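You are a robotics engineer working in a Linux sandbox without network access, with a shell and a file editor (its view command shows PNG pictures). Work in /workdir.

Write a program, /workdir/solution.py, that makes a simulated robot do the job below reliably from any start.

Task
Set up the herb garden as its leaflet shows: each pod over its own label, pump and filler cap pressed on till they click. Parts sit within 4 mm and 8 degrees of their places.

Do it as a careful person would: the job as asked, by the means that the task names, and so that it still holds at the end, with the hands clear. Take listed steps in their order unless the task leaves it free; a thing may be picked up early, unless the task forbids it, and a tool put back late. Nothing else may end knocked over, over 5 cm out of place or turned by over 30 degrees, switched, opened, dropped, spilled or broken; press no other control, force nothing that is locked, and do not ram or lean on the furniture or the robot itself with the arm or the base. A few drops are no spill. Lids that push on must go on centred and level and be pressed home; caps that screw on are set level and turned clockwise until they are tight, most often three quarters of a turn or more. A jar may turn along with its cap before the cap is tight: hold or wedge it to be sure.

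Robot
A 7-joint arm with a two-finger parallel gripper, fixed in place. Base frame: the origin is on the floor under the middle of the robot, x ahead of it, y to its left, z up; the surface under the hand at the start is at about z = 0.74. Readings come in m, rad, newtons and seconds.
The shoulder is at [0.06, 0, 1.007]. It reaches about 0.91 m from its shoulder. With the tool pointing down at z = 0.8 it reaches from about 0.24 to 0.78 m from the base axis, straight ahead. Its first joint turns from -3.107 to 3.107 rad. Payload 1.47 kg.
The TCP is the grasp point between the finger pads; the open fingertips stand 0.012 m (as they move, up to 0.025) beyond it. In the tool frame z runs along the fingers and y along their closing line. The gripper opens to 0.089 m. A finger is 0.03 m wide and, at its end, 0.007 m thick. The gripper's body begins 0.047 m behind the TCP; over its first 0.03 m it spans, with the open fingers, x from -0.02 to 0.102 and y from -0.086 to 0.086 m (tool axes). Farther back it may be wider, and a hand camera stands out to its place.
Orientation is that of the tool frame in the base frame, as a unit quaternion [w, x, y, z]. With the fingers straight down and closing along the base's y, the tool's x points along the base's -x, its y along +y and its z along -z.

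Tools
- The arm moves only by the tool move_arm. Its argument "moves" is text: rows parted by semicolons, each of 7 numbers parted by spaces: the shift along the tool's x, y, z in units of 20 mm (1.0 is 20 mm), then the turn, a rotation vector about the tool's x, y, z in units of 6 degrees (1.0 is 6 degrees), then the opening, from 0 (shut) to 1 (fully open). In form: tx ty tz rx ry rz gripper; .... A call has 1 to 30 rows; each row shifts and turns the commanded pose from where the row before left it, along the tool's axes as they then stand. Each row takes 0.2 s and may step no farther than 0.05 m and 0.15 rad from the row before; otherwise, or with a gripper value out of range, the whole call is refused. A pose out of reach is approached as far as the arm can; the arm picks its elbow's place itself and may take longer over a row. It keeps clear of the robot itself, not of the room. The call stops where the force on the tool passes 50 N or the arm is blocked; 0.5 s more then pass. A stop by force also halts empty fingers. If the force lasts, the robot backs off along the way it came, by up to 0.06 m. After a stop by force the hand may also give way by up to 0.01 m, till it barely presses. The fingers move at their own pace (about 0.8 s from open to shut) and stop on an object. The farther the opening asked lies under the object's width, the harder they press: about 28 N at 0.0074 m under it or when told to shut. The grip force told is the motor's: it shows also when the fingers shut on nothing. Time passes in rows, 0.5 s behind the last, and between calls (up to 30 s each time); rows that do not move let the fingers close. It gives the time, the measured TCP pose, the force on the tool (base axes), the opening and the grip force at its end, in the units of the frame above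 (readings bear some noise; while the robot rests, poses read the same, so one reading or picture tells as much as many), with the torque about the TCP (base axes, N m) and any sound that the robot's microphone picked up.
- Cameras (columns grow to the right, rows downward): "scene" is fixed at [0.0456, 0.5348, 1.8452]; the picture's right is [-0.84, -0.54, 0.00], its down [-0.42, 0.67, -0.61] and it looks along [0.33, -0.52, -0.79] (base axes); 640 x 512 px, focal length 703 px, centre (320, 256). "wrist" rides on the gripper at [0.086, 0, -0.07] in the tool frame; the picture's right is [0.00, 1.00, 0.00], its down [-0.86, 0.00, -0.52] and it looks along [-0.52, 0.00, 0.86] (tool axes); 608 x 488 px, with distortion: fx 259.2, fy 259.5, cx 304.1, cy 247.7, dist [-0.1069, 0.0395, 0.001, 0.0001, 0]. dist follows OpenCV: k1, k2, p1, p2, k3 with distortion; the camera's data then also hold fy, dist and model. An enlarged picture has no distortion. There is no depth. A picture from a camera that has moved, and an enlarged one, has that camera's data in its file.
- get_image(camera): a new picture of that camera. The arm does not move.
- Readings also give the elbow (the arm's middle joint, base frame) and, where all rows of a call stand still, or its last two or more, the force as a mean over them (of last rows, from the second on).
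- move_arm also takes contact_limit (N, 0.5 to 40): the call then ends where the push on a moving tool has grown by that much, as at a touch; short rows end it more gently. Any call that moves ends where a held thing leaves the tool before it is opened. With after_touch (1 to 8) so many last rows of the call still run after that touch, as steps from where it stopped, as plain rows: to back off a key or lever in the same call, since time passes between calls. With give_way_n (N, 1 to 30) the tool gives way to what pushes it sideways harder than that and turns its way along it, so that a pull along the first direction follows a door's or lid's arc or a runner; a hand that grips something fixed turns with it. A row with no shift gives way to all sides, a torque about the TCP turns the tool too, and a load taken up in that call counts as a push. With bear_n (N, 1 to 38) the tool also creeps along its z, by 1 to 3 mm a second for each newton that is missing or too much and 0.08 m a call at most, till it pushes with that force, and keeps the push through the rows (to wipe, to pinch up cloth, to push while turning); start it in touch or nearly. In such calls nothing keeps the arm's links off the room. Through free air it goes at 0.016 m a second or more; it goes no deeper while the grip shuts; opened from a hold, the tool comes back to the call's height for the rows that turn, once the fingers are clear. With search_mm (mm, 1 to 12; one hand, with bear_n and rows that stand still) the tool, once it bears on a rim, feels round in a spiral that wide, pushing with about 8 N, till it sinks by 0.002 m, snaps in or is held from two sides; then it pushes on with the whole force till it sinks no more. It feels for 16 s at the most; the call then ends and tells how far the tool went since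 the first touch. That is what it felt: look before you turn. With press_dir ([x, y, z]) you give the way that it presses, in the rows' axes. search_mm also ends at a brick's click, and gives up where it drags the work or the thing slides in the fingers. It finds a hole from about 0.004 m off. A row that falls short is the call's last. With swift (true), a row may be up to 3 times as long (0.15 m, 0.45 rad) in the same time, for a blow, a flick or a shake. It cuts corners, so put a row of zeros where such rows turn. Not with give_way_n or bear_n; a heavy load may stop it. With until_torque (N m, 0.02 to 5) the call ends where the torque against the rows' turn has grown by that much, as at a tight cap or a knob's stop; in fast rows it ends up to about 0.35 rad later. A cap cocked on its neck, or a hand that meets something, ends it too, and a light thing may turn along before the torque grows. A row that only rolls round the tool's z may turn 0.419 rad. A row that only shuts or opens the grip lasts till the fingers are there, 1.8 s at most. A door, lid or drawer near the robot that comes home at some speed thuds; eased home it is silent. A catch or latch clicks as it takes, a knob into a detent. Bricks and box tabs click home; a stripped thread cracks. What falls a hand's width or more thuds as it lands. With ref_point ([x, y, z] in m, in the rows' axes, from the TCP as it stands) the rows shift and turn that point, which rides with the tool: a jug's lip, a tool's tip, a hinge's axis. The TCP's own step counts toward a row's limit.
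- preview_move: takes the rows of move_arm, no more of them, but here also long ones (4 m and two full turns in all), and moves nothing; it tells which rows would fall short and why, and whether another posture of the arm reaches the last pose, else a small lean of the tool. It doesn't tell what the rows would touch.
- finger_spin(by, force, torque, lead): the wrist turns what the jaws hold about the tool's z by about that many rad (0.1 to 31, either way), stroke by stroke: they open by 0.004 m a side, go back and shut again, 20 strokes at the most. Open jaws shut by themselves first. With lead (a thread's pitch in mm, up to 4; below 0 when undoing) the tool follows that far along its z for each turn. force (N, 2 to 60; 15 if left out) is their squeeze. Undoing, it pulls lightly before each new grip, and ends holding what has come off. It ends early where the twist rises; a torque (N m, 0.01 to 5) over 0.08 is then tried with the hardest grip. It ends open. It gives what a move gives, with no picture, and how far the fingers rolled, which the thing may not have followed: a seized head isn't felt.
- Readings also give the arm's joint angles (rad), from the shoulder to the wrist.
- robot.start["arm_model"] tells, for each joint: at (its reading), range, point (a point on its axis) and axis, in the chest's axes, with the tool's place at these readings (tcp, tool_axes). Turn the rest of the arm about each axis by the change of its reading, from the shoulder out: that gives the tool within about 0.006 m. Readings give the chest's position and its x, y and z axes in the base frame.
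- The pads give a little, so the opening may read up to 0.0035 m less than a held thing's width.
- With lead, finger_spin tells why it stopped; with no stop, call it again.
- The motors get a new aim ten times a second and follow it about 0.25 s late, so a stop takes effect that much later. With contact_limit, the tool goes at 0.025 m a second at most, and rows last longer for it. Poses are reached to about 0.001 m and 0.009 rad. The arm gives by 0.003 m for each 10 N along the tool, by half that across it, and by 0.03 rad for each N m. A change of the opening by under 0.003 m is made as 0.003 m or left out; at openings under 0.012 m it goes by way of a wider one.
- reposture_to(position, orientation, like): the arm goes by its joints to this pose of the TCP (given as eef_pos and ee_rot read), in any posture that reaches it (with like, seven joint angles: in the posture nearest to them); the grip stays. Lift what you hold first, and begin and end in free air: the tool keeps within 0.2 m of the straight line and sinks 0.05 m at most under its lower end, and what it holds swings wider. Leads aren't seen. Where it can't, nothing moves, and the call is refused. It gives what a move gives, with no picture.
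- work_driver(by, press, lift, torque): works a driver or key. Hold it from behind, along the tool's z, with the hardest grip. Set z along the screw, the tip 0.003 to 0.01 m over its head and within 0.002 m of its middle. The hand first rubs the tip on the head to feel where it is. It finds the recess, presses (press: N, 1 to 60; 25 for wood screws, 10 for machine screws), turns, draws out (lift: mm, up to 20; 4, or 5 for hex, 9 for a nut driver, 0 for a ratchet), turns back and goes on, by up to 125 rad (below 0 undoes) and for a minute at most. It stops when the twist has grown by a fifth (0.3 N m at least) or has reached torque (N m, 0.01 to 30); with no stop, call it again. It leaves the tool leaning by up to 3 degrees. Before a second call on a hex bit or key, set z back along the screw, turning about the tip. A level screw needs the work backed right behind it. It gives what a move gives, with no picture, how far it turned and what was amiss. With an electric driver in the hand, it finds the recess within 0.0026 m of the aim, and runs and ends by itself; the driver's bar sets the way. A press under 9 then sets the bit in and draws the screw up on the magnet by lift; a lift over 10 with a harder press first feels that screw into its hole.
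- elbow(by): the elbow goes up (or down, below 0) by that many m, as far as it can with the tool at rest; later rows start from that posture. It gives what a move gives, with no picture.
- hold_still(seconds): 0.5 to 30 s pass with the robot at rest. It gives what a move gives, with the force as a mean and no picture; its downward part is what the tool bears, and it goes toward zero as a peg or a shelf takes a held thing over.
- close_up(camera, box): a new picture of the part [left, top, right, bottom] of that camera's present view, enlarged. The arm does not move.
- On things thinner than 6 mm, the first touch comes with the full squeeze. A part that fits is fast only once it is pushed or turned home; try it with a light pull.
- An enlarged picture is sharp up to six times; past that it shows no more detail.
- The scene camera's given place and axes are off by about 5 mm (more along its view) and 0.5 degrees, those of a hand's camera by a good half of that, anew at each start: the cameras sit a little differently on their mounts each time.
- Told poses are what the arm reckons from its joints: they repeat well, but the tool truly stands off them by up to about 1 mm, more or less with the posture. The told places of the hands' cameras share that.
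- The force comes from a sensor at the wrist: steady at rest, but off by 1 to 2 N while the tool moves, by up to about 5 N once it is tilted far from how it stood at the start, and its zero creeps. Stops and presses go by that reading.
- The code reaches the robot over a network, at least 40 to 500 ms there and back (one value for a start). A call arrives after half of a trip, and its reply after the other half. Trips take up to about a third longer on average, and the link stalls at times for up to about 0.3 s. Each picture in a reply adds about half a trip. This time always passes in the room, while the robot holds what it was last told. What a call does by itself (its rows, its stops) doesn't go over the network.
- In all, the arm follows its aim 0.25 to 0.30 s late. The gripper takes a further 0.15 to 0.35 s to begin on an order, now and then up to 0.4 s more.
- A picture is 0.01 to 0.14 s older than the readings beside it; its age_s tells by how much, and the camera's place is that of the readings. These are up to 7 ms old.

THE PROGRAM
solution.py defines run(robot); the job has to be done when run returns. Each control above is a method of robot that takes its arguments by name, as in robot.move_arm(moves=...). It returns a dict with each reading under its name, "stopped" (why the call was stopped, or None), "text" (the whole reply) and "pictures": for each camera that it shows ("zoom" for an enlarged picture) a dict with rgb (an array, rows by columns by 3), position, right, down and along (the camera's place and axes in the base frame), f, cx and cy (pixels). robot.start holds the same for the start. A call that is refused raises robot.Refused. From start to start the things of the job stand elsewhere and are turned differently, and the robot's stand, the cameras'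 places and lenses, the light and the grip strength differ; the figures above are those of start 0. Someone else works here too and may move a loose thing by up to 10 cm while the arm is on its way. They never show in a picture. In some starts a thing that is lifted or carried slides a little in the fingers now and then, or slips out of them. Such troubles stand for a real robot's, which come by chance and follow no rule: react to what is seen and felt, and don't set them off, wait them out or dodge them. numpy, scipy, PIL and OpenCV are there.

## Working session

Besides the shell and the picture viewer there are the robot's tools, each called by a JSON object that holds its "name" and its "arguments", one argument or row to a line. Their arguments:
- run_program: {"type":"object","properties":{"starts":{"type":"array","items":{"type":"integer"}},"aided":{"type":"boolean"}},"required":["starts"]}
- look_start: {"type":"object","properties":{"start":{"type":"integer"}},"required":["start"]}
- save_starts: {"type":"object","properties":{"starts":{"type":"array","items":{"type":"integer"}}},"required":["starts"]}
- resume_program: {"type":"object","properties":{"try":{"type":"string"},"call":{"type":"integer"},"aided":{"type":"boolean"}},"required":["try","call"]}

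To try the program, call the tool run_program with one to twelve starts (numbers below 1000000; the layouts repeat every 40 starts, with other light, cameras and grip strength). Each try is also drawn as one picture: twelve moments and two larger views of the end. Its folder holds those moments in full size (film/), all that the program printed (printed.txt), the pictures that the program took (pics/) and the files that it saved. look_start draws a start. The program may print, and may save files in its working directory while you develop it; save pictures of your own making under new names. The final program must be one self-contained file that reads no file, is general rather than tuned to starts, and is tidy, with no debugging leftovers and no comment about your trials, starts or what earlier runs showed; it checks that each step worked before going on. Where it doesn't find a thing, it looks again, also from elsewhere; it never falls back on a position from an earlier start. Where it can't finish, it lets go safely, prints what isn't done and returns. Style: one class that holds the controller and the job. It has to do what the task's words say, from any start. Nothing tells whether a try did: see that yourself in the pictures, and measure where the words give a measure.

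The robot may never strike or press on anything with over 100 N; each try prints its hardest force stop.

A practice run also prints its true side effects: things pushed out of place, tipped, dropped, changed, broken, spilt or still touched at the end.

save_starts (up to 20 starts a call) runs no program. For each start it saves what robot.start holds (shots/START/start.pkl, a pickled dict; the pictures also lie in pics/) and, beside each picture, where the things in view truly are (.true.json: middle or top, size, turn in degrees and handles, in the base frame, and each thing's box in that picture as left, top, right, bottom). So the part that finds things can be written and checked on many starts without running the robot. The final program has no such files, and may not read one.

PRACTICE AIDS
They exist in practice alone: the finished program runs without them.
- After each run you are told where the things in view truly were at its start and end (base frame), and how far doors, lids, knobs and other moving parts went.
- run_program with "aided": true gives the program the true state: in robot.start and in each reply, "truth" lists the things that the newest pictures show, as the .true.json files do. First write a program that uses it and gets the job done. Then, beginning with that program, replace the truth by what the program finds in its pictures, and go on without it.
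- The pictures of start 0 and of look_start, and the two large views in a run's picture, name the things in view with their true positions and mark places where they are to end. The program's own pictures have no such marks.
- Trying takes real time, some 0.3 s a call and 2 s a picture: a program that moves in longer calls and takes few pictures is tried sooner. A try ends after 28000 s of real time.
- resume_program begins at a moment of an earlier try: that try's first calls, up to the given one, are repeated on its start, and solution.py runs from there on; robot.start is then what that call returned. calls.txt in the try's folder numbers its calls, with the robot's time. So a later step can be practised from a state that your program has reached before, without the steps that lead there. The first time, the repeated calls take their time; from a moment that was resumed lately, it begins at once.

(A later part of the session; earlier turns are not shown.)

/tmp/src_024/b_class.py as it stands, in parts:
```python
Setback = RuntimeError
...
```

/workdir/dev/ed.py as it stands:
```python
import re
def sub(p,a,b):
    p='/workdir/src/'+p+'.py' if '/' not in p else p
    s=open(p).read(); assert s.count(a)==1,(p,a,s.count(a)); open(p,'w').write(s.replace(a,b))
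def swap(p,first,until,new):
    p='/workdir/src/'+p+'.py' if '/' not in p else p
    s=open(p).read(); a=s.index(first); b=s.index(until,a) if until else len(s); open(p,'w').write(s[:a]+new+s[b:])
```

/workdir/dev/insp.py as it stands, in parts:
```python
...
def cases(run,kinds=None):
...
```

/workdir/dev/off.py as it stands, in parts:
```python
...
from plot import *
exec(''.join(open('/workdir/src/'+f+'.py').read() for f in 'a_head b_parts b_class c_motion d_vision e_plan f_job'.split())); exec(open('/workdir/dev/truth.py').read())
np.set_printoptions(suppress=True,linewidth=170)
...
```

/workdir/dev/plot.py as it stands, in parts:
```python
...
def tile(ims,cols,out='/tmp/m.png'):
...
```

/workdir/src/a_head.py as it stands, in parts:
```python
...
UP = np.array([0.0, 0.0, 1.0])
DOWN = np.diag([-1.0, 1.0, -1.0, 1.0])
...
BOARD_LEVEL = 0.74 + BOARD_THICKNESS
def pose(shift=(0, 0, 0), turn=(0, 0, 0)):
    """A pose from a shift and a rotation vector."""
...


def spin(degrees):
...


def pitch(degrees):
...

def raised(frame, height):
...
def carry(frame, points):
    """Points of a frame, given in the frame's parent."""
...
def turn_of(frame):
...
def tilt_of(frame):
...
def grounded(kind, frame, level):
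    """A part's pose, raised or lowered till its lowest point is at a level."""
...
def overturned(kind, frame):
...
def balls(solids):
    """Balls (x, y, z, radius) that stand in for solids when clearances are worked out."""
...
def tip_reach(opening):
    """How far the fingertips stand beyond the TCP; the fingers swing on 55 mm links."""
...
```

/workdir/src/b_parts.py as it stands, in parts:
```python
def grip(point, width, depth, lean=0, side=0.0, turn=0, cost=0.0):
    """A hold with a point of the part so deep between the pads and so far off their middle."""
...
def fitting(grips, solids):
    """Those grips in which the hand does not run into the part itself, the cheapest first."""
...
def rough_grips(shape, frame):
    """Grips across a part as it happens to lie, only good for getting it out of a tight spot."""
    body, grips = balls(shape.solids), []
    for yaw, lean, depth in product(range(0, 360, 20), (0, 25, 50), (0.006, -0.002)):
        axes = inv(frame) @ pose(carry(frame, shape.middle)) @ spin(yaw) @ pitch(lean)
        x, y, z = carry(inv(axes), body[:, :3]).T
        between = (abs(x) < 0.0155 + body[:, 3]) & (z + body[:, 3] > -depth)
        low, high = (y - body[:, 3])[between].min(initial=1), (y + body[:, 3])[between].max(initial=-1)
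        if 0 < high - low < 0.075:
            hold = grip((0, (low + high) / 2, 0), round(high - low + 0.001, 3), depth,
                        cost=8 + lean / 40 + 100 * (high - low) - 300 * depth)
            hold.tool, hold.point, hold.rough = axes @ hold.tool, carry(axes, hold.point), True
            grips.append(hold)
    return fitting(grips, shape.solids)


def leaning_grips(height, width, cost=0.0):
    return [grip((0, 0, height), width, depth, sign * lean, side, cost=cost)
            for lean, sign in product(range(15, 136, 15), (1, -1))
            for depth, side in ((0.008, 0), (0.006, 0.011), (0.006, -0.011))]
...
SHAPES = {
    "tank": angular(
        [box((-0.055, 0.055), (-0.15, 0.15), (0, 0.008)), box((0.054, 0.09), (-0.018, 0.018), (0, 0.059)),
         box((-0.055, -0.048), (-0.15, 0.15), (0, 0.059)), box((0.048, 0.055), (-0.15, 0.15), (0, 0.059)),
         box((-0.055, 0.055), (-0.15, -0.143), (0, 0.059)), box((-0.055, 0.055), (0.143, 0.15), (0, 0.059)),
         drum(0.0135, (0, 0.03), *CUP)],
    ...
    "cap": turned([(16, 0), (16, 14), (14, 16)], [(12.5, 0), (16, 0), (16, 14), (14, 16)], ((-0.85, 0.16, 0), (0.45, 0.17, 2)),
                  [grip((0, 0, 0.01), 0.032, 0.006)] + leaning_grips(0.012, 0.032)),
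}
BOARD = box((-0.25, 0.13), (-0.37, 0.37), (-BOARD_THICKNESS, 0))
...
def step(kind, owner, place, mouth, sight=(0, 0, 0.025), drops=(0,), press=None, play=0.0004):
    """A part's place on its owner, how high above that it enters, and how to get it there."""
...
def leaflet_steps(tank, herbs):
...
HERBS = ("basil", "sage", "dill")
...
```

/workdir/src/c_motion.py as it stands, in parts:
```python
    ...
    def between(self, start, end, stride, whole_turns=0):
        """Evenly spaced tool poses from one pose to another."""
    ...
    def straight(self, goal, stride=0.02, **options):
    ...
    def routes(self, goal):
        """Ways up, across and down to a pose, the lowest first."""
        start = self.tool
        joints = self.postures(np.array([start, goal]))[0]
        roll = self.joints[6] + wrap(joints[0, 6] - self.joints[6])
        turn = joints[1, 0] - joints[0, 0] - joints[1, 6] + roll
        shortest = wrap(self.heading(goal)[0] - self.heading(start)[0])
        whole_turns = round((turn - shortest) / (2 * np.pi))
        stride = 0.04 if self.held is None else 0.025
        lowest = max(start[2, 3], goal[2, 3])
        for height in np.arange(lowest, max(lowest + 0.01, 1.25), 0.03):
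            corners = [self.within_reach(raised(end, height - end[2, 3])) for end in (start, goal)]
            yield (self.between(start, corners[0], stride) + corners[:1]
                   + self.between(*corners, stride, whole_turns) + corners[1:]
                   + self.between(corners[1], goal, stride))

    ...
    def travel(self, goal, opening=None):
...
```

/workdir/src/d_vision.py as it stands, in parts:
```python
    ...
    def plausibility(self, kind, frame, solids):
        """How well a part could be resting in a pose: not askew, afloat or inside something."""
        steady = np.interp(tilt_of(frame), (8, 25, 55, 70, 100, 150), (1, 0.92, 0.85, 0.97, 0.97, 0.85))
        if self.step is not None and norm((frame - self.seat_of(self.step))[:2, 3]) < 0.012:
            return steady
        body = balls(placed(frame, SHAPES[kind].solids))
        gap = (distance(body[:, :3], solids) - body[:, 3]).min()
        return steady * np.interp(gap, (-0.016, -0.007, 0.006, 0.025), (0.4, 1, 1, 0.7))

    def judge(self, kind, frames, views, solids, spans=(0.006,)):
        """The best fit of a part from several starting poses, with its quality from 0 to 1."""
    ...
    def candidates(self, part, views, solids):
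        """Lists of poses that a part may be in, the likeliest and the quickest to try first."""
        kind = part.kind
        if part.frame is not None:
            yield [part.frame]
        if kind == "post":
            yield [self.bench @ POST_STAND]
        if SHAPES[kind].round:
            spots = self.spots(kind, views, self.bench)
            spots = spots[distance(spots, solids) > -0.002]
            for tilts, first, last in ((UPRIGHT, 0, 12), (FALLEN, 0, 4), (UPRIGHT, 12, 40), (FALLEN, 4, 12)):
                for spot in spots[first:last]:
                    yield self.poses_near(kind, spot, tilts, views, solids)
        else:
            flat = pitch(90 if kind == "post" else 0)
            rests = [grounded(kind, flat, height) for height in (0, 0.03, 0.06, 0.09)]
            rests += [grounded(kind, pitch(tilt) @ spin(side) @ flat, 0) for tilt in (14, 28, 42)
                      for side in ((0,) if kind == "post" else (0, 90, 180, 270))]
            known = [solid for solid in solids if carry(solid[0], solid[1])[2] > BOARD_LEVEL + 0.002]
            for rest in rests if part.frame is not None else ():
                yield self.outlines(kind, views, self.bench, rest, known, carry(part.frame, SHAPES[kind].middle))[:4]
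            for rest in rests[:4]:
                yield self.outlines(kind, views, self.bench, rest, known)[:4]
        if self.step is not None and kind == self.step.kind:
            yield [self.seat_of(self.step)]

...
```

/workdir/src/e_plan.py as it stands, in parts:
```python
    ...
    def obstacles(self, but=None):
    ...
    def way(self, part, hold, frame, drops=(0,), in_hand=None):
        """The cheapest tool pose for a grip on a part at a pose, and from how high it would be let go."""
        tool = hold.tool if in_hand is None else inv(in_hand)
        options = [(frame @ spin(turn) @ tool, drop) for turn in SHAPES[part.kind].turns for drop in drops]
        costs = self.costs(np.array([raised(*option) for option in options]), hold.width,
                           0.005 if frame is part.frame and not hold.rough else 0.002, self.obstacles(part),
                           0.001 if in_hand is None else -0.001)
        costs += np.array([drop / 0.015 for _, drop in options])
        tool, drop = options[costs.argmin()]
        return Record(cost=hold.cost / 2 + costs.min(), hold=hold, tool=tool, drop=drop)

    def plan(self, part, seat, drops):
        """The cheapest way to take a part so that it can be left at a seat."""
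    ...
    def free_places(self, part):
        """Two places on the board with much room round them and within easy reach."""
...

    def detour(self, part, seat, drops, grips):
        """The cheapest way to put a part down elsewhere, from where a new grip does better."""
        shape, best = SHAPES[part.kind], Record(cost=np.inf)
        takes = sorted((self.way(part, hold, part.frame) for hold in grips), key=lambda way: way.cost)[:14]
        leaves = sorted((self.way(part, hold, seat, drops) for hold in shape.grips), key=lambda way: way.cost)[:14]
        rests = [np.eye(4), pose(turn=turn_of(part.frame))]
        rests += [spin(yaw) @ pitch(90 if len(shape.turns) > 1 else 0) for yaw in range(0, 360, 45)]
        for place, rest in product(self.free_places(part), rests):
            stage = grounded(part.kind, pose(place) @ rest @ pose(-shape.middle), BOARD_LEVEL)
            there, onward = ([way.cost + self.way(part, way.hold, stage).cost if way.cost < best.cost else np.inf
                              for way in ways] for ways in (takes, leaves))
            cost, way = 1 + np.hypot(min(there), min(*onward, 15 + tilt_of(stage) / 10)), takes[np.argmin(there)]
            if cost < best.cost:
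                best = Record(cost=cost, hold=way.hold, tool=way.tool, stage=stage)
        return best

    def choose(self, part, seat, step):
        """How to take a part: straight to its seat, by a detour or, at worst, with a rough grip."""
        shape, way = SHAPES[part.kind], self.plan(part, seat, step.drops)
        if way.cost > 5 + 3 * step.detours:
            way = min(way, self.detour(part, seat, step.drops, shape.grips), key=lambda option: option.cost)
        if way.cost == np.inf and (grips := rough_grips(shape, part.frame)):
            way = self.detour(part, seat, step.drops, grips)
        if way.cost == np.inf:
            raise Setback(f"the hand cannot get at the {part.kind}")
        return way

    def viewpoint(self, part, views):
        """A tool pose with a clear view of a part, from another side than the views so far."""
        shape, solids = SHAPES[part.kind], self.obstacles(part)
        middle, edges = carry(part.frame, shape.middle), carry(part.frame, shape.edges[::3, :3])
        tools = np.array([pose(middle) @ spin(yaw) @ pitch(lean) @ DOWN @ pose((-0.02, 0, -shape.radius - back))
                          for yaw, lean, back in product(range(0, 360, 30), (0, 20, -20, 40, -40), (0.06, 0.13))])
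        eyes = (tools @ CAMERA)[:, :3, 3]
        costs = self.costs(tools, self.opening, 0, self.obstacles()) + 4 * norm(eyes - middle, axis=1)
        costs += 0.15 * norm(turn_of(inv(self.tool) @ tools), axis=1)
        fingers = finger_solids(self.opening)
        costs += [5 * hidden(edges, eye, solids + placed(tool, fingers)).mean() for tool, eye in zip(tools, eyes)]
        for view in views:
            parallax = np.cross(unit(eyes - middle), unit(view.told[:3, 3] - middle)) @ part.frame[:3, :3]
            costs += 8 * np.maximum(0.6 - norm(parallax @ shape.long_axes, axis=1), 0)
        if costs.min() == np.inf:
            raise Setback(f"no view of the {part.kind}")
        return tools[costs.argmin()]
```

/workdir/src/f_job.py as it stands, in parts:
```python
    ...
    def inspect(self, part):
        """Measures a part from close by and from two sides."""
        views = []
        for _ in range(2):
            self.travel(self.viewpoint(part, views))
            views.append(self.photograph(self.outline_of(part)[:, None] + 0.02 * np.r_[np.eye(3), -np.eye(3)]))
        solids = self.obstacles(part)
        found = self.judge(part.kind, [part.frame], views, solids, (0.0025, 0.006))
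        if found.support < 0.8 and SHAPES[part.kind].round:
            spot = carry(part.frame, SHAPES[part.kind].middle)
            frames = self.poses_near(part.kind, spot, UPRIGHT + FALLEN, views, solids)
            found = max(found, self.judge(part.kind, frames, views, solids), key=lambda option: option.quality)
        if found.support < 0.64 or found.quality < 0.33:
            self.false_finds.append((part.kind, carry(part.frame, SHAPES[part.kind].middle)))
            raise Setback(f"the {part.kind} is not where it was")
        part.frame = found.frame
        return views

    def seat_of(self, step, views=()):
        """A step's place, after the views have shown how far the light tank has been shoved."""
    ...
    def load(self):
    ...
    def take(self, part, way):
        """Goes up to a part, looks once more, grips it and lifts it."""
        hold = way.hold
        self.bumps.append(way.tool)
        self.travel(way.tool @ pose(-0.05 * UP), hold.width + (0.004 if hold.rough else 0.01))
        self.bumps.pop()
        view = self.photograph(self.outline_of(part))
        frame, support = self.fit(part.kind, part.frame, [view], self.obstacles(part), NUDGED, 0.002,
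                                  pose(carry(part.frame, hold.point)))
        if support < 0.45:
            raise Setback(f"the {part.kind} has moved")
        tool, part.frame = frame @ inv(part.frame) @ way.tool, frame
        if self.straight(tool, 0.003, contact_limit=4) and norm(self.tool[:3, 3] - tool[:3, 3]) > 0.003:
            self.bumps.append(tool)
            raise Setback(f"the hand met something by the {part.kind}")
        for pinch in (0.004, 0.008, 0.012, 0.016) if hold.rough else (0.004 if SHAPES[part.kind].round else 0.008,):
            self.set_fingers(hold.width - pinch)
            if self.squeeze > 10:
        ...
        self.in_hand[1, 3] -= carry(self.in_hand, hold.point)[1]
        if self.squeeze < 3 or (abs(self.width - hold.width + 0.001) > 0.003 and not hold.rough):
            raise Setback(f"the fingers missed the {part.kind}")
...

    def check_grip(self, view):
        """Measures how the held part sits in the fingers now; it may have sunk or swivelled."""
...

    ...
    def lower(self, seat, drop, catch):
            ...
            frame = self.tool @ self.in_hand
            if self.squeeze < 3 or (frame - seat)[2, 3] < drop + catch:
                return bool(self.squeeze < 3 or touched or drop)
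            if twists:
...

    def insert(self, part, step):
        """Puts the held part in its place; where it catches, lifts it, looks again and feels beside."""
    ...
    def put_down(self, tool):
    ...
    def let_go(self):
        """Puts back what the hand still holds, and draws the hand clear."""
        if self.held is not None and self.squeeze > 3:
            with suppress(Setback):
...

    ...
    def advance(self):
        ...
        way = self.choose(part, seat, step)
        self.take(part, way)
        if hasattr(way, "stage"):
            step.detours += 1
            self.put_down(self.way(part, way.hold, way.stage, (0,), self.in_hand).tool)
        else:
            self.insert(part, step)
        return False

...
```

View /tmp/m.png

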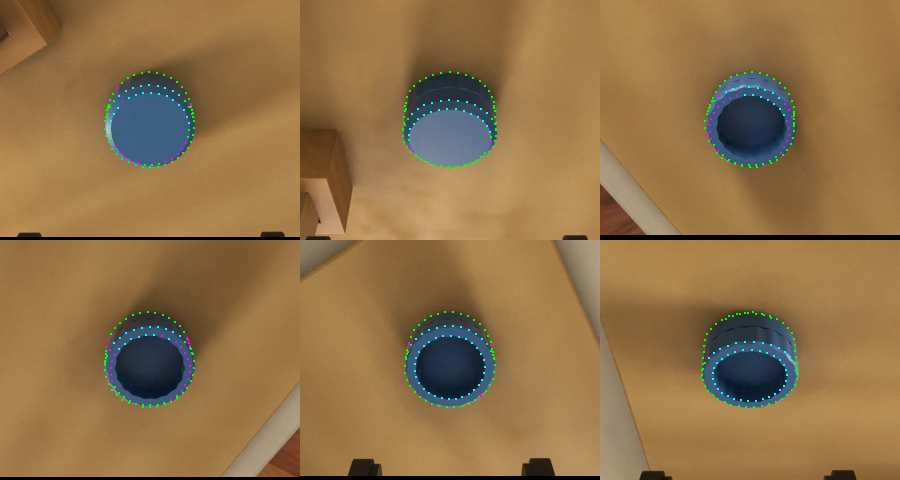

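```bash
cd /workdir; for s in 48 53; do echo "### $s"; sed -n '/== float/,$p' runs/025_start$s/log.txt | grep -v "elbow\|leaflet\|owner\|find [^f]" | tr -s ' ' | cut -c1-130 | head -22; done; echo "### 51"; sed -n '/== pump/,$p' runs/025_start51/log.txt | grep -v "elbow\|leaflet\|owner\|find [^p]\|find post" | tr -s ' ' | cut -c1-130
```

```text
### 48
== float call 62 sim 161s real 523s cpu 93s
 inspect float ['q0.83 s0.91'] e[-0.7 0. -0.9] t0.3/0 call 68
 plan 0.6 (0.0, 0)
 took s 0.92 w 0.006 26.6 call 73
 HEARD thud call 75
 DROPPED float 16 25 [ 0.465 -0.349 1.04 ] call 76
 !!SETBACK the arm did not get there (left the tool) call 76
 find float q0.33 NONE
 !!SETBACK no float is to be seen call 103
 find float q0.59 e[-2. -0.5 -1.1] t91.2/90
 inspect float ['q0.70 s0.91'] e[-1.8 -0.5 -1.2] t89.0/90 call 136
 plan inf False
 detour inf False
 detour inf False
 !!SETBACK the hand cannot get at the float call 136
 find float q0.58 e[-2.1 -0.6 -1.3] t91.0/90
 inspect float ['q0.69 s0.90'] e[-1.7 -0.6 -1. ] t89.0/90 call 168
 plan inf False
 detour inf False
 detour inf False
 !!SETBACK the hand cannot get at the float call 168
 find float q0.58 e[-2.1 -0.5 -0.6] t90.9/90
### 53
== float call 74 sim 173s real 290s cpu 30s
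 inspect float ['q0.80 s0.88'] e[-2.1 -0.3 -0.3] t90.0/90 call 78
 plan 6.0 (1.72, 30)
 detour 6.5 (2.47, 0, 90)
 took s 0.91 w 0.0056 27.1 call 83
 HEARD thud call 85
 DROPPED float 26 37 [ 0.439 -0.205 1.053] call 86
 !!SETBACK the arm did not get there (left the tool) call 86
 find float q0.37 e[-359.1 410.1 0.1] t69.5/90
 !!SETBACK the float is not where it was call 120
 find float q0.37 e[-333. 531.2 -16.4] t98.6/90
 !!SETBACK the float is not where it was call 153
 find float q0.72 e[-0.6 -0.4 -1.6] t89.5/90
 inspect float ['q0.77 s0.87'] e[-0.7 -0.7 -1.5] t88.3/90 call 189
 plan inf False
 detour inf False
 detour inf False
 !!SETBACK the hand cannot get at the float call 189
 find float q0.75 e[-0.5 -0.4 -2. ] t89.2/90
 inspect float ['q0.77 s0.88'] e[-0.8 -0.8 -1.1] t88.6/90 call 224
 plan inf False
 detour inf False
### 51
== pump call 34 sim 69s real 288s cpu 45s
 inspect pump ['q0.68 s0.90'] e[ 0. -0.2 -0.2] t0.3/0 call 40
 plan 0.0 (0.0, 0)
 took s 0.83 w 0.03 18.6 call 45
 HEARD thud call 47
 DROPPED pump 15 23 [ 0.547 -0.383 0.946] call 48
 !!SETBACK the arm did not get there (left the tool) call 48
 find pump q0.36 e[-5.5 -0.7 -4.8] t136.0/106
 inspect pump ['q0.38 s0.70', 'q0.66 s0.90'] e[ 0.3 -0.5 0.1] t106.4/106 call 77
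 plan inf False
 detour 25.3 (2.47, 16, 90)
 took s 0.95 w 0.0292 17.6 call 84
 inspect pump ['q0.75 s0.95'] e[-0.2 -0.1 -0.3] t90.0/90 call 93
 plan inf False
 detour 25.1 (2.47, 0, 90)
 stop: stopped in row 3: the held thing left the tool; the commanded pose is [-0.1, 0.3, 0.2] call 98 ['straight']
 !!SETBACK the pump did not come up call 98
 find pump q0.65 e[ 0. 0.8 -1. ] t89.9/90
 inspect pump ['q0.78 s0.94'] e[ 0.1 0.2 -0.1] t90.2/90 call 127
 plan inf False
 detour 25.1 (2.47, 0, 90)
 took s 0.94 w 0.0292 18.5 call 133
 inspect pump ['q0.75 s0.95'] e[ 0.2 0.1 -0.1] t90.1/90 call 141
 plan inf False
 detour 25.1 (2.47, 0, 90)
 took s 0.92 w 0.0296 18.2 call 146
 inspect pump ['q0.75 s0.96'] e[ 0.2 0.2 -0.1] t89.9/90 call 154
 plan inf False
 detour 25.1 (2.47, 0, 90)
 took s 0.93 w 0.0292 18.4 call 159
 inspect pump ['q0.74 s0.96'] e[-0.6 -0.5 0.2] t89.9/90 call 167
 plan inf False
 detour 25.1 (2.47, 0, 90)
 stop: stopped in row 3: the held thing left the tool; the commanded pose is [-0.1, 0.2, 0.5] call 172 ['straight']
 !!SETBACK the pump did not come up call 172
 find pump q0.66 e[-0. -0.3 -0.2] t90.4/90
 inspect pump ['q0.77 s0.94'] e[-0.1 -0.8 -0.3] t90.6/90 call 200
 plan inf False
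 detour 25.1 (2.47, 1, 90)
 took s 0.95 w 0.0296 18.4 call 205
 inspect pump ['q0.76 s0.96'] e[-0.3 -0.2 -0.4] t90.1/90 call 213
 plan inf False
 detour 25.1 (2.47, 0, 90)
 took s 0.94 w 0.0296 18.7 call 218
 inspect pump ['q0.76 s0.98'] e[-0.3 0. -0.3] t90.1/90 call 226
 plan inf False
 detour 25.1 (2.47, 0, 90)
 took s 0.94 w 0.0292 18.6 call 231
 inspect pump ['q0.76 s0.96'] e[ 0.3 -0.4 -0.4] t90.0/90 call 239
 plan inf False
 detour 25.1 (2.47, 0, 90)
 took s 0.94 w 0.0296 17.9 call 244
 inspect pump ['q0.74 s0.96'] e[ 0.2 0.3 -0.1] t90.0/90 call 252
 plan inf False
 detour 25.1 (2.25, 0, 90)
 took s 0.94 w 0.0296 18.2 call 257
 stop: stopped in row 24: the held thing left the tool; the commanded pose is [0.0, 0.4, 0.4] call 258 ['put_down']
 !!SETBACK the arm did not get there (stopped in row 24: the held thing left the tool; the commanded pose is now the measured one)
end call 261 2298s
```

```bash
cd /workdir; cat > /tmp/t45.py <<'E'
exec(open('/workdir/dev/insp.py').read())
def state(run,kind,call):
    for j,part,vs,t,c in cases(run,(kind,)):
        if c==call:
            j.leaflet=vs[1].m['leaflet']; solids=j.obstacles(part); j.step=None
            part.frame=j.judge(kind,[part.frame],vs,solids,(.0025,.006)).frame
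            steps=leaflet_steps(Record(part=j.tank),HERBS); steps[2].part=[p for p in j.parts if p.kind=='deck'][0]
            st=[s for s in steps if s.kind==kind][0]
            return j,part,st,vs
if __name__=='__main__':
    j,part,st,vs=state('025_start51','pump',141); seat=j.seat_of(st); shape=SHAPES['pump']
    takes=sorted((j.way(part,h,part.frame) for h in shape.grips),key=lambda w:w.cost)
    stage=grounded('pump',pose(j.free_places(part)[0]),BOARD_LEVEL)
    for w in takes[:24]: print(round(w.cost,2),round(tilt_of(w.hold.tool@DOWN)),round(w.hold.cost,2),round(tilt_of(w.tool@DOWN)),round(j.way(part,w.hold,stage).cost,2),round(j.way(part,w.hold,seat).cost,2))
E
python /tmp/t45.py
```

```text
1.31 90 2.47 0 inf inf
1.31 90 2.47 0 inf inf
1.32 90 2.25 0 inf inf
1.32 90 2.25 0 inf inf
1.49 75 2.09 15 inf inf
1.49 75 2.09 15 inf inf
1.57 105 2.84 15 inf inf
1.57 105 2.84 15 inf inf
1.67 90 2.47 0 inf inf
1.67 90 2.47 0 inf inf
1.88 105 2.62 15 inf inf
1.89 105 2.62 15 inf inf
1.89 120 3.22 30 inf inf
2.0 60 1.72 30 inf inf
2.37 75 1.88 15 inf inf
2.37 75 1.88 15 inf inf
2.45 105 2.84 15 inf inf
2.45 105 2.84 15 inf inf
3.19 120 3.22 30 inf inf
4.05 45 1.34 47 inf inf
inf 0 0.0 90 0.0 0.0
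inf 15 0.38 105 0.34 0.54
inf 15 0.38 75 0.34 0.55
inf 15 0.59 105 0.33 0.44
```

```bash
cd /workdir; cat > /tmp/t46.py <<'E'
exec(open('/tmp/t45.py').read().split("if __name__")[0])
ims=[]
for run,c in (('025_start48',136),('025_start53',189)):
    j,part,st,vs=state(run,'float',c); ims+=[Image.fromarray(v.raw).resize((456,366)) for v in vs]
    print((inv(j.bench)@part.frame)[:3,2:].T.round(3))
for run,kind in (('025_start52','lamp'),('025_start58','post')):
    j,V=load(run,lambda m:'sweep' in m['tag']); V=V[-10:]; ims+=[Image.fromarray(v.raw).resize((456,366)) for v in (V[1],V[2],V[7],V[8])][:3 if kind=='lamp' else 2]
    print([ (t['centre'],t['tilt'],t['yaw']) for v in V for t in v.m['truth'] if kind in t['name'].split()[-1]][-1])
tile(ims,3)
E
python /tmp/t46.py
```

```text
[[-0.024 -1.     0.018]
 [-0.037 -0.052  0.017]]
[[-0.005  1.     0.028]
 [ 0.003 -0.134  0.016]]
([0.507, -0.34, 0.802], 62, -2.0)
([0.609, -0.202, 0.901], 0, 13.0)
```

View /tmp/m.png

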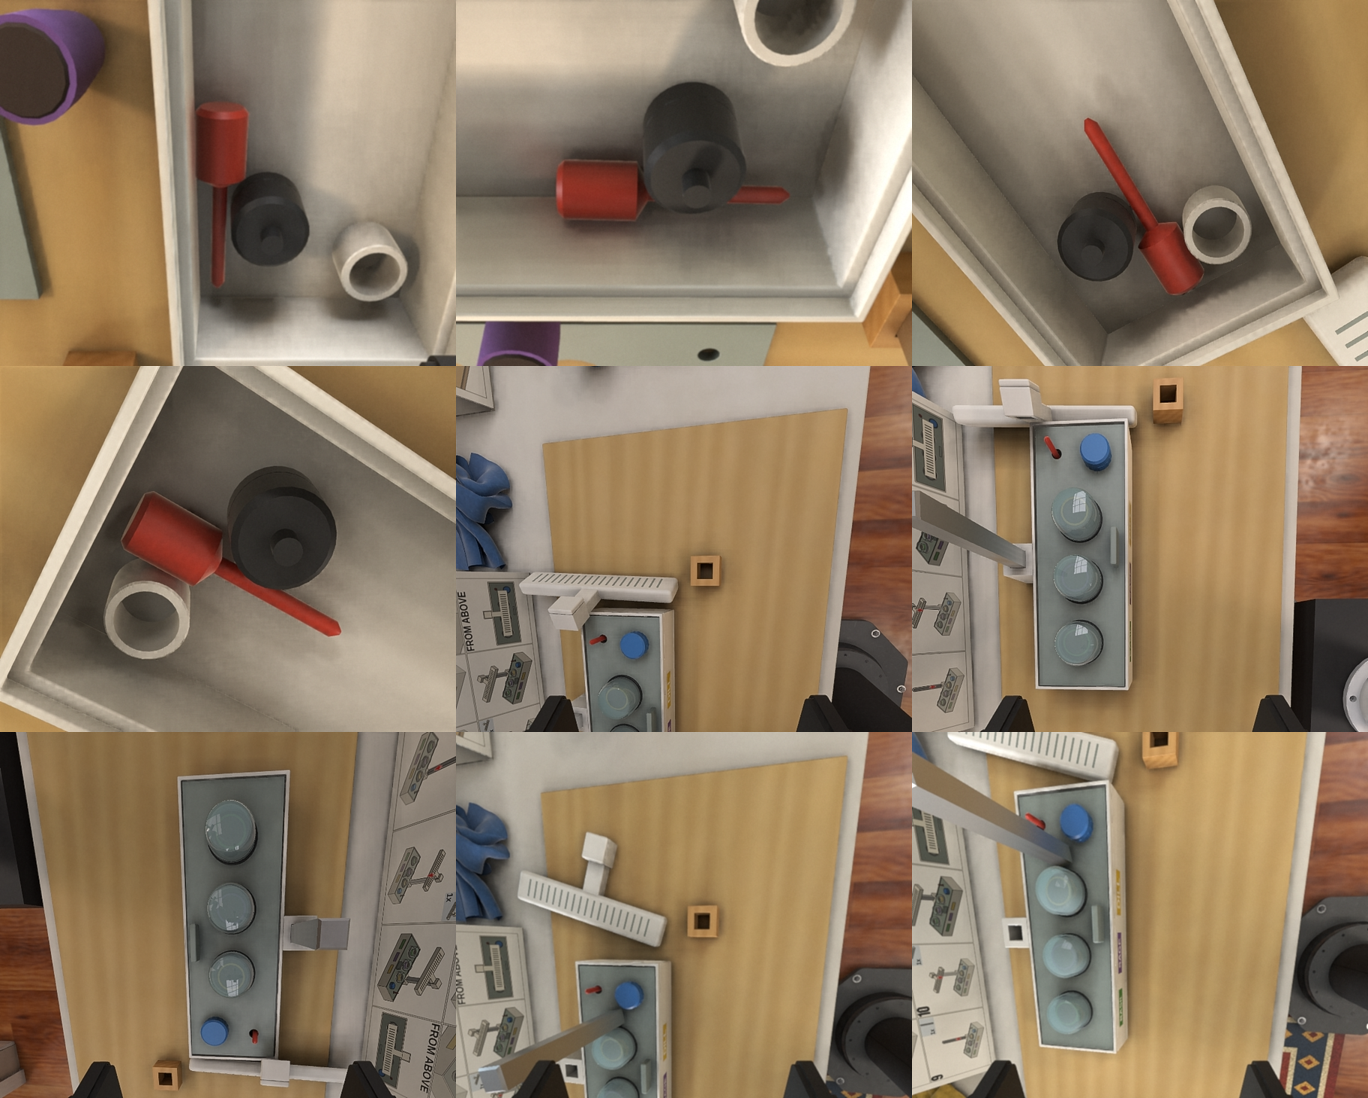

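```bash
cd /workdir; for s in 43 52 59; do echo "### $s"; grep -v "elbow\|leaflet\|owner\|find " runs/025_start$s/log.txt | grep -B3 -A5 "SETBACK the \(hand met\|fingers missed\|dill is not\)" | tr -s ' ' | cut -c1-130; done; echo; for s in 44 47 58; do grep "inspect float" runs/025_start$s/log.txt | tail -1; done; grep -h "DROPPED \(deck\|post\|lamp\)" -A14 runs/025_*/log.txt | grep "DROPPED\|inspect \(deck\|post\|lamp\)" | tr -s ' ' | cut -c1-100 | head -50
```

```text
### 43
 inspect basket ['q0.77 s0.91'] e[ 0.2 0.2 -0.4] t0.2/0 call 154
 plan 0.4 (0.0, 0)
 approach stop [0.4 0.6 7.4] F [-0.4 -0.3 0.8] call 158
 !!SETBACK the hand met something by the basket call 158
 inspect basket ['q0.71 s0.88'] e[-0.6 0.5 -0.6] t0.7/0 call 188
 plan 0.4 (0.0, 1)
 took s 0.94 w 0.0404 16.5 call 193
 grip s 0.44 e[-0.4 -0.9 1. ] t1.2/1 vs plan [-0.5 -0.1 1.4] [0.1 0.9 0. ]
 down to 3.4 F [-0.8 0. -0.7]
--
 took s 0.93 w 0.0296 18.2 call 290
 DROPPED dill 4 26 [ 0.721 -0.179 0.928] call 293
 !!SETBACK the arm did not get there (left the tool) call 293
 !!SETBACK the dill is not where it was call 320
 inspect dill ['q0.66 s0.97'] e[-0.1 0.8 -0. ] t0.1/0 call 353
 plan 0.9 (0.0, 0)
 took s 0.93 w 0.0293 18.2 call 358
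 grip s 0.89 e[-1.5 -1. 1.5] t0.4/0 vs plan [ 0.1 -0.7 0.3] [0.2 0.1 0. ]
 down to 9.5 F [-0.4 0.7 -0.6]
### 52
== basket call 223 sim 573s real 1763s cpu 315s
 inspect basket ['q0.79 s0.90'] e[ 0.7 -0. -0.5] t0.5/0 call 230
 plan 0.4 (0.0, 1)
 !!SETBACK the fingers missed the basket call 237
 inspect basket ['q0.82 s0.95'] e[ 0.7 0.3 -0.2] t0.2/0 call 270
 plan 0.4 (0.0, 0)
 took s 0.95 w 0.04 18.3 call 275
 grip s 0.9 e[-0.7 -0.3 -0.2] t0.3/0 vs plan [-0.1 -0.1 0.8] [-0.1 0. 0. ]
 down to 3.4 F [ 0.1 -0.1 0.1]
### 59
== basket call 174 sim 434s real 1039s cpu 161s
 inspect basket ['q0.74 s0.94'] e[-0.2 -0.4 -0.4] t0.1/0 call 178
 plan 0.4 (0.0, 0)
 !!SETBACK the fingers missed the basket call 182
 inspect basket ['q0.77 s0.90'] e[-0.2 0.3 -0.6] t0.3/0 call 209
 plan 0.4 (0.0, 0)
 took s 0.91 w 0.0399 18.3 call 215
 grip s 0.9 e[-0.1 -0.6 0.9] t0.5/0 vs plan [ 0.6 -0.4 0.1] [-0. 0.3 0. ]
 down to 3.8 F [-0.6 0. 0.1]

  inspect float ['q0.82 s0.89'] e[ 0.1 -1.3  0.1] t0.2/0 call 139
  inspect float ['q0.79 s0.87'] e[ 0.2  0.5 -0.4] t0.3/0 call 113
  inspect float ['q0.83 s0.89'] e[ 0.2 -0.1 -0.4] t0.2/0 call 110
 DROPPED deck 12 31 [ 0.349 -0.155 0.902] call 202
 DROPPED lamp 1 24 [ 0.565 -0.479 0.842] call 515
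 inspect lamp ['q0.77 s0.77'] e[0.3 0.8 0.4] t0.4/0 yaw0.5 call 546
 inspect lamp ['q0.88 s0.88'] e[ 1. 1. -1.] t3.1/3 yaw0.2 call 567
 DROPPED deck 9 11 [ 0.428 -0.181 0.898] call 151
 DROPPED lamp 2 24 [ 0.566 -0.433 0.865] call 560
 inspect lamp ['q0.85 s0.85'] e[ 0. -1.4 0.5] t0.7/0 yaw-0.2 call 592
 inspect lamp ['q0.95 s0.95'] e[ 0.2 -1.1 0.3] t2.4/3 yaw-0.1 call 607
 DROPPED post 8 20 [ 0.451 -0.27 1.049] call 556
 inspect post ['q0.65 s0.75'] e[ 1.5 -1.1 -1.3] t89.6/90 yaw-34.4 call 587
 inspect post ['q0.75 s0.86'] e[ 0.8 -0.3 -0.2] t90.2/90 yaw44.2 call 602
 DROPPED lamp 10 24 [ 0.56 -0.408 1.03 ] call 658
 inspect lamp ['q0.80 s0.80'] e[0.6 0.4 0.6] t0.9/0 yaw-0.1 call 689
 inspect lamp ['q0.96 s0.96'] e[0.7 0.6 0.1] t2.6/3 yaw0.0 call 705
 DROPPED deck 2 10 [ 0.25 -0.184 0.861] call 169
 DROPPED lamp 15 24 [ 0.48 -0.324 1.029] call 812
 DROPPED lamp 42 49 [ 0.495 -0.209 1.028] call 446
 inspect lamp ['q0.77 s0.77'] e[-0.3 -0.1 0.2] t0.9/0 yaw-0.4 call 478
 inspect lamp ['q0.86 s0.86'] e[-0.3 -0.1 0.6] t2.5/3 yaw-0.2 call 497
 DROPPED deck 2 11 [ 0.393 -0.13 0.86 ] call 124
 DROPPED post 18 31 [ 0.608 -0.203 1.049] call 492
 DROPPED post 1 5 [ 0.68 -0.219 1.022] call 477
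 inspect post ['q0.79 s0.79'] e[-0.9 -0.6 -0.9] t0.2/0 yaw-0.4 call 507
 inspect lamp ['q0.79 s0.79'] e[-0.6 -0.1 -0.7] t0.8/0 yaw-0.1 call 514
 DROPPED lamp 3 26 [ 0.573 -0.513 0.886] call 522
 inspect lamp ['q0.93 s0.93'] e[-0.8 0.6 -0.5] t0.2/0 yaw-0.1 call 551
 inspect lamp ['q0.79 s0.79'] e[ 0.4 -1.5 -0.8] t3.0/3 yaw-0.3 call 570
```

View /workdir/runs/025_start44/film.png

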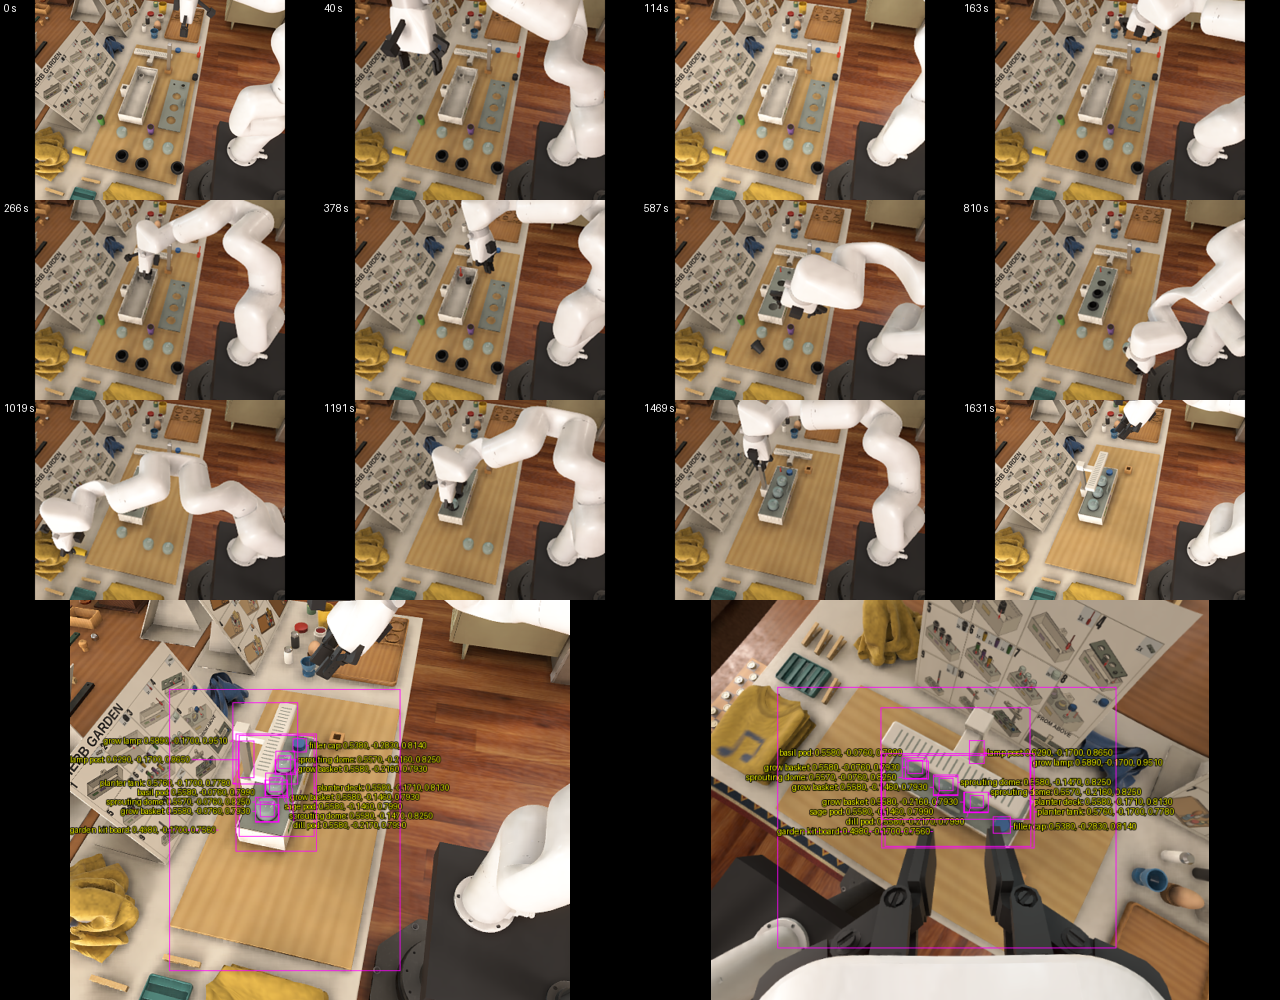

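```bash
cd /workdir; cat > /tmp/e2.py <<'E'
exec(open('/workdir/dev/ed.py').read())
sub('b_parts','''    return fitting(grips, shape.solids)


def leaning_grips(height, width, cost=0.0):
    return [grip((0, 0, height), width, depth, sign * lean, side, cost=cost)
            for lean, sign in product(range(15, 136, 15), (1, -1))''','''    return fitting(grips, shape.solids) + [Record(**{**vars(hold), "rough": True}) for hold in shape.grips]


def leaning_grips(height, width, cost=0.0, leans=range(15, 136, 15)):
    return [grip((0, 0, height), width, depth, sign * lean, side, cost=cost)
            for lean, sign in product(leans, (1, -1))''')
sub('b_parts','''+ leaning_grips(0.012, 0.032)),''','''+ leaning_grips(0.012, 0.032)
                  + leaning_grips(0.004, 0.032, leans=(105, 120, 135, 150))),''')
sub('c_motion','''                   + self.between(corners[1], goal, stride))''','''                   + self.between(corners[1], goal, 0.016))''')
sub('d_vision','(1, 0.92, 0.85, 0.97, 0.97, 0.85)','(1, 0.92, 0.85, 0.97, 0.97, 0.92)')
sub('d_vision','for tilt in (14, 28, 42)','for tilt in (14, 28, 42, 56, 70)')
sub('e_plan','''        costs = self.costs(np.array([raised(*option) for option in options]), hold.width,
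                           0.005 if frame is part.frame and not hold.rough else 0.002, self.obstacles(part),
                           0.001 if in_hand is None else -0.001)
''','''        play, least = 0.002, 0.001 if in_hand is None else -0.001
        if frame is part.frame:
            play, least = (0.002, -0.003) if hold.rough else (0.005, 0.001)
        costs = self.costs(np.array([raised(*option) for option in options]), hold.width, play,
                           self.obstacles(part), least)
''')
swap('e_plan','    def detour(','    def viewpoint(','''    def detour(self, part, seat, drops, grips):
        """The cheapest way to put a part down elsewhere, from where new grips get it to its seat."""
        shape = SHAPES[part.kind]
        takes = [way for hold in grips if (way := self.way(part, hold, part.frame)).cost < np.inf]
        if not takes:
            return Record(cost=np.inf)
        takes = sorted(takes, key=lambda way: way.cost)[:40]
        rests = [np.eye(4), pose(turn=turn_of(part.frame))]
        rests += [spin(yaw) @ pitch(90 if len(shape.turns) > 1 else 0) for yaw in range(0, 360, 45)]
        stages = [grounded(part.kind, pose(place) @ rest @ pose(-shape.middle), BOARD_LEVEL)
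                  for place, rest in product(self.free_places(part), rests)]
        holds = list({id(hold): hold for hold in shape.grips + [way.hold for way in takes]}.values())
        table = {id(hold): np.array([self.way(part, hold, stage).cost for stage in stages]) for hold in holds}
        onward = np.min([table[id(hold)] + self.way(part, hold, seat, drops).cost for hold in shape.grips], 0)
        hops = np.min([np.add.outer(table[id(hold)], table[id(hold)]) for hold in shape.grips], 0)
        for _ in range(2):
            onward = np.minimum(onward, 1 + np.hypot(hops, onward).min(1))
        costs = 1 + np.hypot([way.cost + table[id(way.hold)] for way in takes], onward)
        take, stage = np.unravel_index(costs.argmin(), costs.shape)
        return Record(cost=costs.min(), hold=takes[take].hold, tool=takes[take].tool, stage=stages[stage])

    def choose(self, part, seat, step):
        """How to take a part: straight to its seat, by a detour or, at worst, with a rough grip."""
        shape, way = SHAPES[part.kind], self.plan(part, seat, step.drops)
        if way.cost > 5 + 3 * step.detours:
            way = min(way, self.detour(part, seat, step.drops, shape.grips), key=lambda option: option.cost)
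        if way.cost == np.inf:
            way = self.detour(part, seat, step.drops, rough_grips(shape, part.frame))
        return way

    def raking(self, part):
        """Where the shut fingertips can bear on a hemmed-in part, and the shift that frees it most."""
        solids, body = self.obstacles(part), balls(SHAPES[part.kind].solids)
        places = carry(part.frame, body[:, :3])
        thickest = (places[:, 2] + 2 * body[:, 3]).argmax()
        top = pose(places[thickest] + body[thickest, 3] * UP)
        tools = np.array([top @ spin(yaw) @ pitch(lean) @ spin(roll) @ DOWN @ pose(-tip_reach(0) * UP)
                          for yaw, lean, roll in product(range(0, 360, 30), (0, 15, 30), range(0, 360, 90))])
        start, best = self.costs(tools, 0, 0, solids), (np.inf, None, None)
        for yaw, length in product(range(0, 360, 30), (0.025, 0.05)):
            shift = carry(spin(yaw), (length, 0, 0))
            gaps = self.gaps(np.array([pose(share * shift) @ part.frame for share in np.linspace(0, 1, 6)]),
                             body, solids)
            if (gaps > np.minimum(gaps[0], 0) - 0.002).all():
                costs = start + self.costs(pose(shift) @ tools, 0, 0, solids) + 5 * ((1 - gaps[-1] / 0.03) ** 2).sum()
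                best = min(best, (costs.min(), tools[costs.argmin()], shift), key=lambda option: option[0])
        if best[0] == np.inf:
            raise Setback(f"the hand cannot get at the {part.kind}")
        return best[1:]

''')
sub('f_job','''        found = self.judge(part.kind, [part.frame], views, solids, (0.0025, 0.006))
''','''        frames = [part.frame] + [overturned(part.kind, part.frame)] * SHAPES[part.kind].round
        found = self.judge(part.kind, frames, views, solids, (0.0025, 0.006))
''')
sub('f_job','''    def check_grip(self, view):''','''    def holding(self):
        return self.squeeze > 3 and self.width > 0.003

    def rake(self, part):
        """Draws a part that the fingers cannot get round out into the open, pressing lightly on its top."""
        tool, shift = self.raking(part)
        self.travel(raised(tool, 0.03), 0)
        if self.straight(raised(tool, -0.006), 0.003, contact_limit=3):
            self.straight(raised(self.tool, -0.0015))
            self.straight(pose(shift) @ self.tool, 0.004, contact_limit=12)
            part.frame = pose((self.tool - tool)[:3, 3] * (1, 1, 0)) @ part.frame
        self.straight(raised(self.tool, 0.05))

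    def check_grip(self, view):''')
sub('f_job','''        if self.squeeze < 3 or (abs(''','''        if not self.holding() or (abs(''')
sub('f_job','''            if self.squeeze < 3 or (frame - seat)[2, 3] < drop + catch:
                return bool(self.squeeze < 3 or touched or drop)''','''            if not self.holding() or (frame - seat)[2, 3] < drop + catch:
                return bool(not self.holding() or touched or drop)''')
sub('f_job','''self.held is not None and self.squeeze > 3:''','''self.held is not None and self.holding():''')
sub('f_job','''        self.take(part, way)
        if hasattr(way, "stage"):
            step.detours += 1
            self.put_down(self.way(part, way.hold, way.stage, (0,), self.in_hand).tool)
        else:
            self.insert(part, step)
''','''        if way.cost == np.inf:
            self.rake(part)
        elif hasattr(way, "stage"):
            self.take(part, way)
            step.detours += 1
            self.put_down(self.way(part, way.hold, way.stage, (0,), self.in_hand).tool)
        else:
            self.take(part, way)
            self.insert(part, step)
''')
E
python /tmp/e2.py; cat > /tmp/t47.py <<'E'
exec(open('/tmp/t45.py').read().split("if __name__")[0])
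def simulate(run,kind,c):
    j,part,st,vs=state(run,kind,c); seat=j.seat_of(st); j.step=st
    for _ in range(5):
        t=time.time(); w=j.choose(part,seat,st)
        if w.cost==np.inf:
            try: tool,shift=j.raking(part)
            except Setback as e: print(run,e); return
            print(run,'rake',shift.round(3),round(tilt_of(tool@DOWN)),f'{time.time()-t:.0f}s'); part.frame=pose(shift)@part.frame; continue
        print(run,f'cost {w.cost:.1f} rough {w.hold.rough} lean {tilt_of(w.tool@DOWN):.0f}',hasattr(w,'stage') and f'stage {tilt_of(w.stage):.0f} lean {tilt_of(j.way(part,w.hold,w.stage).tool@DOWN):.0f}',f'{time.time()-t:.0f}s',flush=True)
        if not hasattr(w,'stage'): return
        part.frame=w.stage; st.detours+=1
for a in eval(sys.argv[1]): simulate(*a)
E
python /tmp/t47.py "[('025_start48','float',136),('025_start53','float',189)]" > /tmp/d1.txt 2>&1 & python /tmp/t47.py "[('025_start51','pump',141),('025_start47','cap',520)]"; wait; cat /tmp/d1.txt
```

```text
025_start51 cost 6.0 rough False lean 0 stage 90 lean 0 33s
025_start51 cost 4.3 rough False lean 61 stage 0 lean 30 31s
025_start51 cost 0.0 rough False lean 0 False 0s
025_start47 cost 10.4 rough False lean 75 stage 90 lean 15 37s
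025_start47 cost 4.6 rough False lean 15 False 3s
025_start48 the hand cannot get at the float
025_start53 cost 6.8 rough True lean 2 stage 90 lean 0 55s
025_start53 cost 2.4 rough False lean 45 False 0s
```

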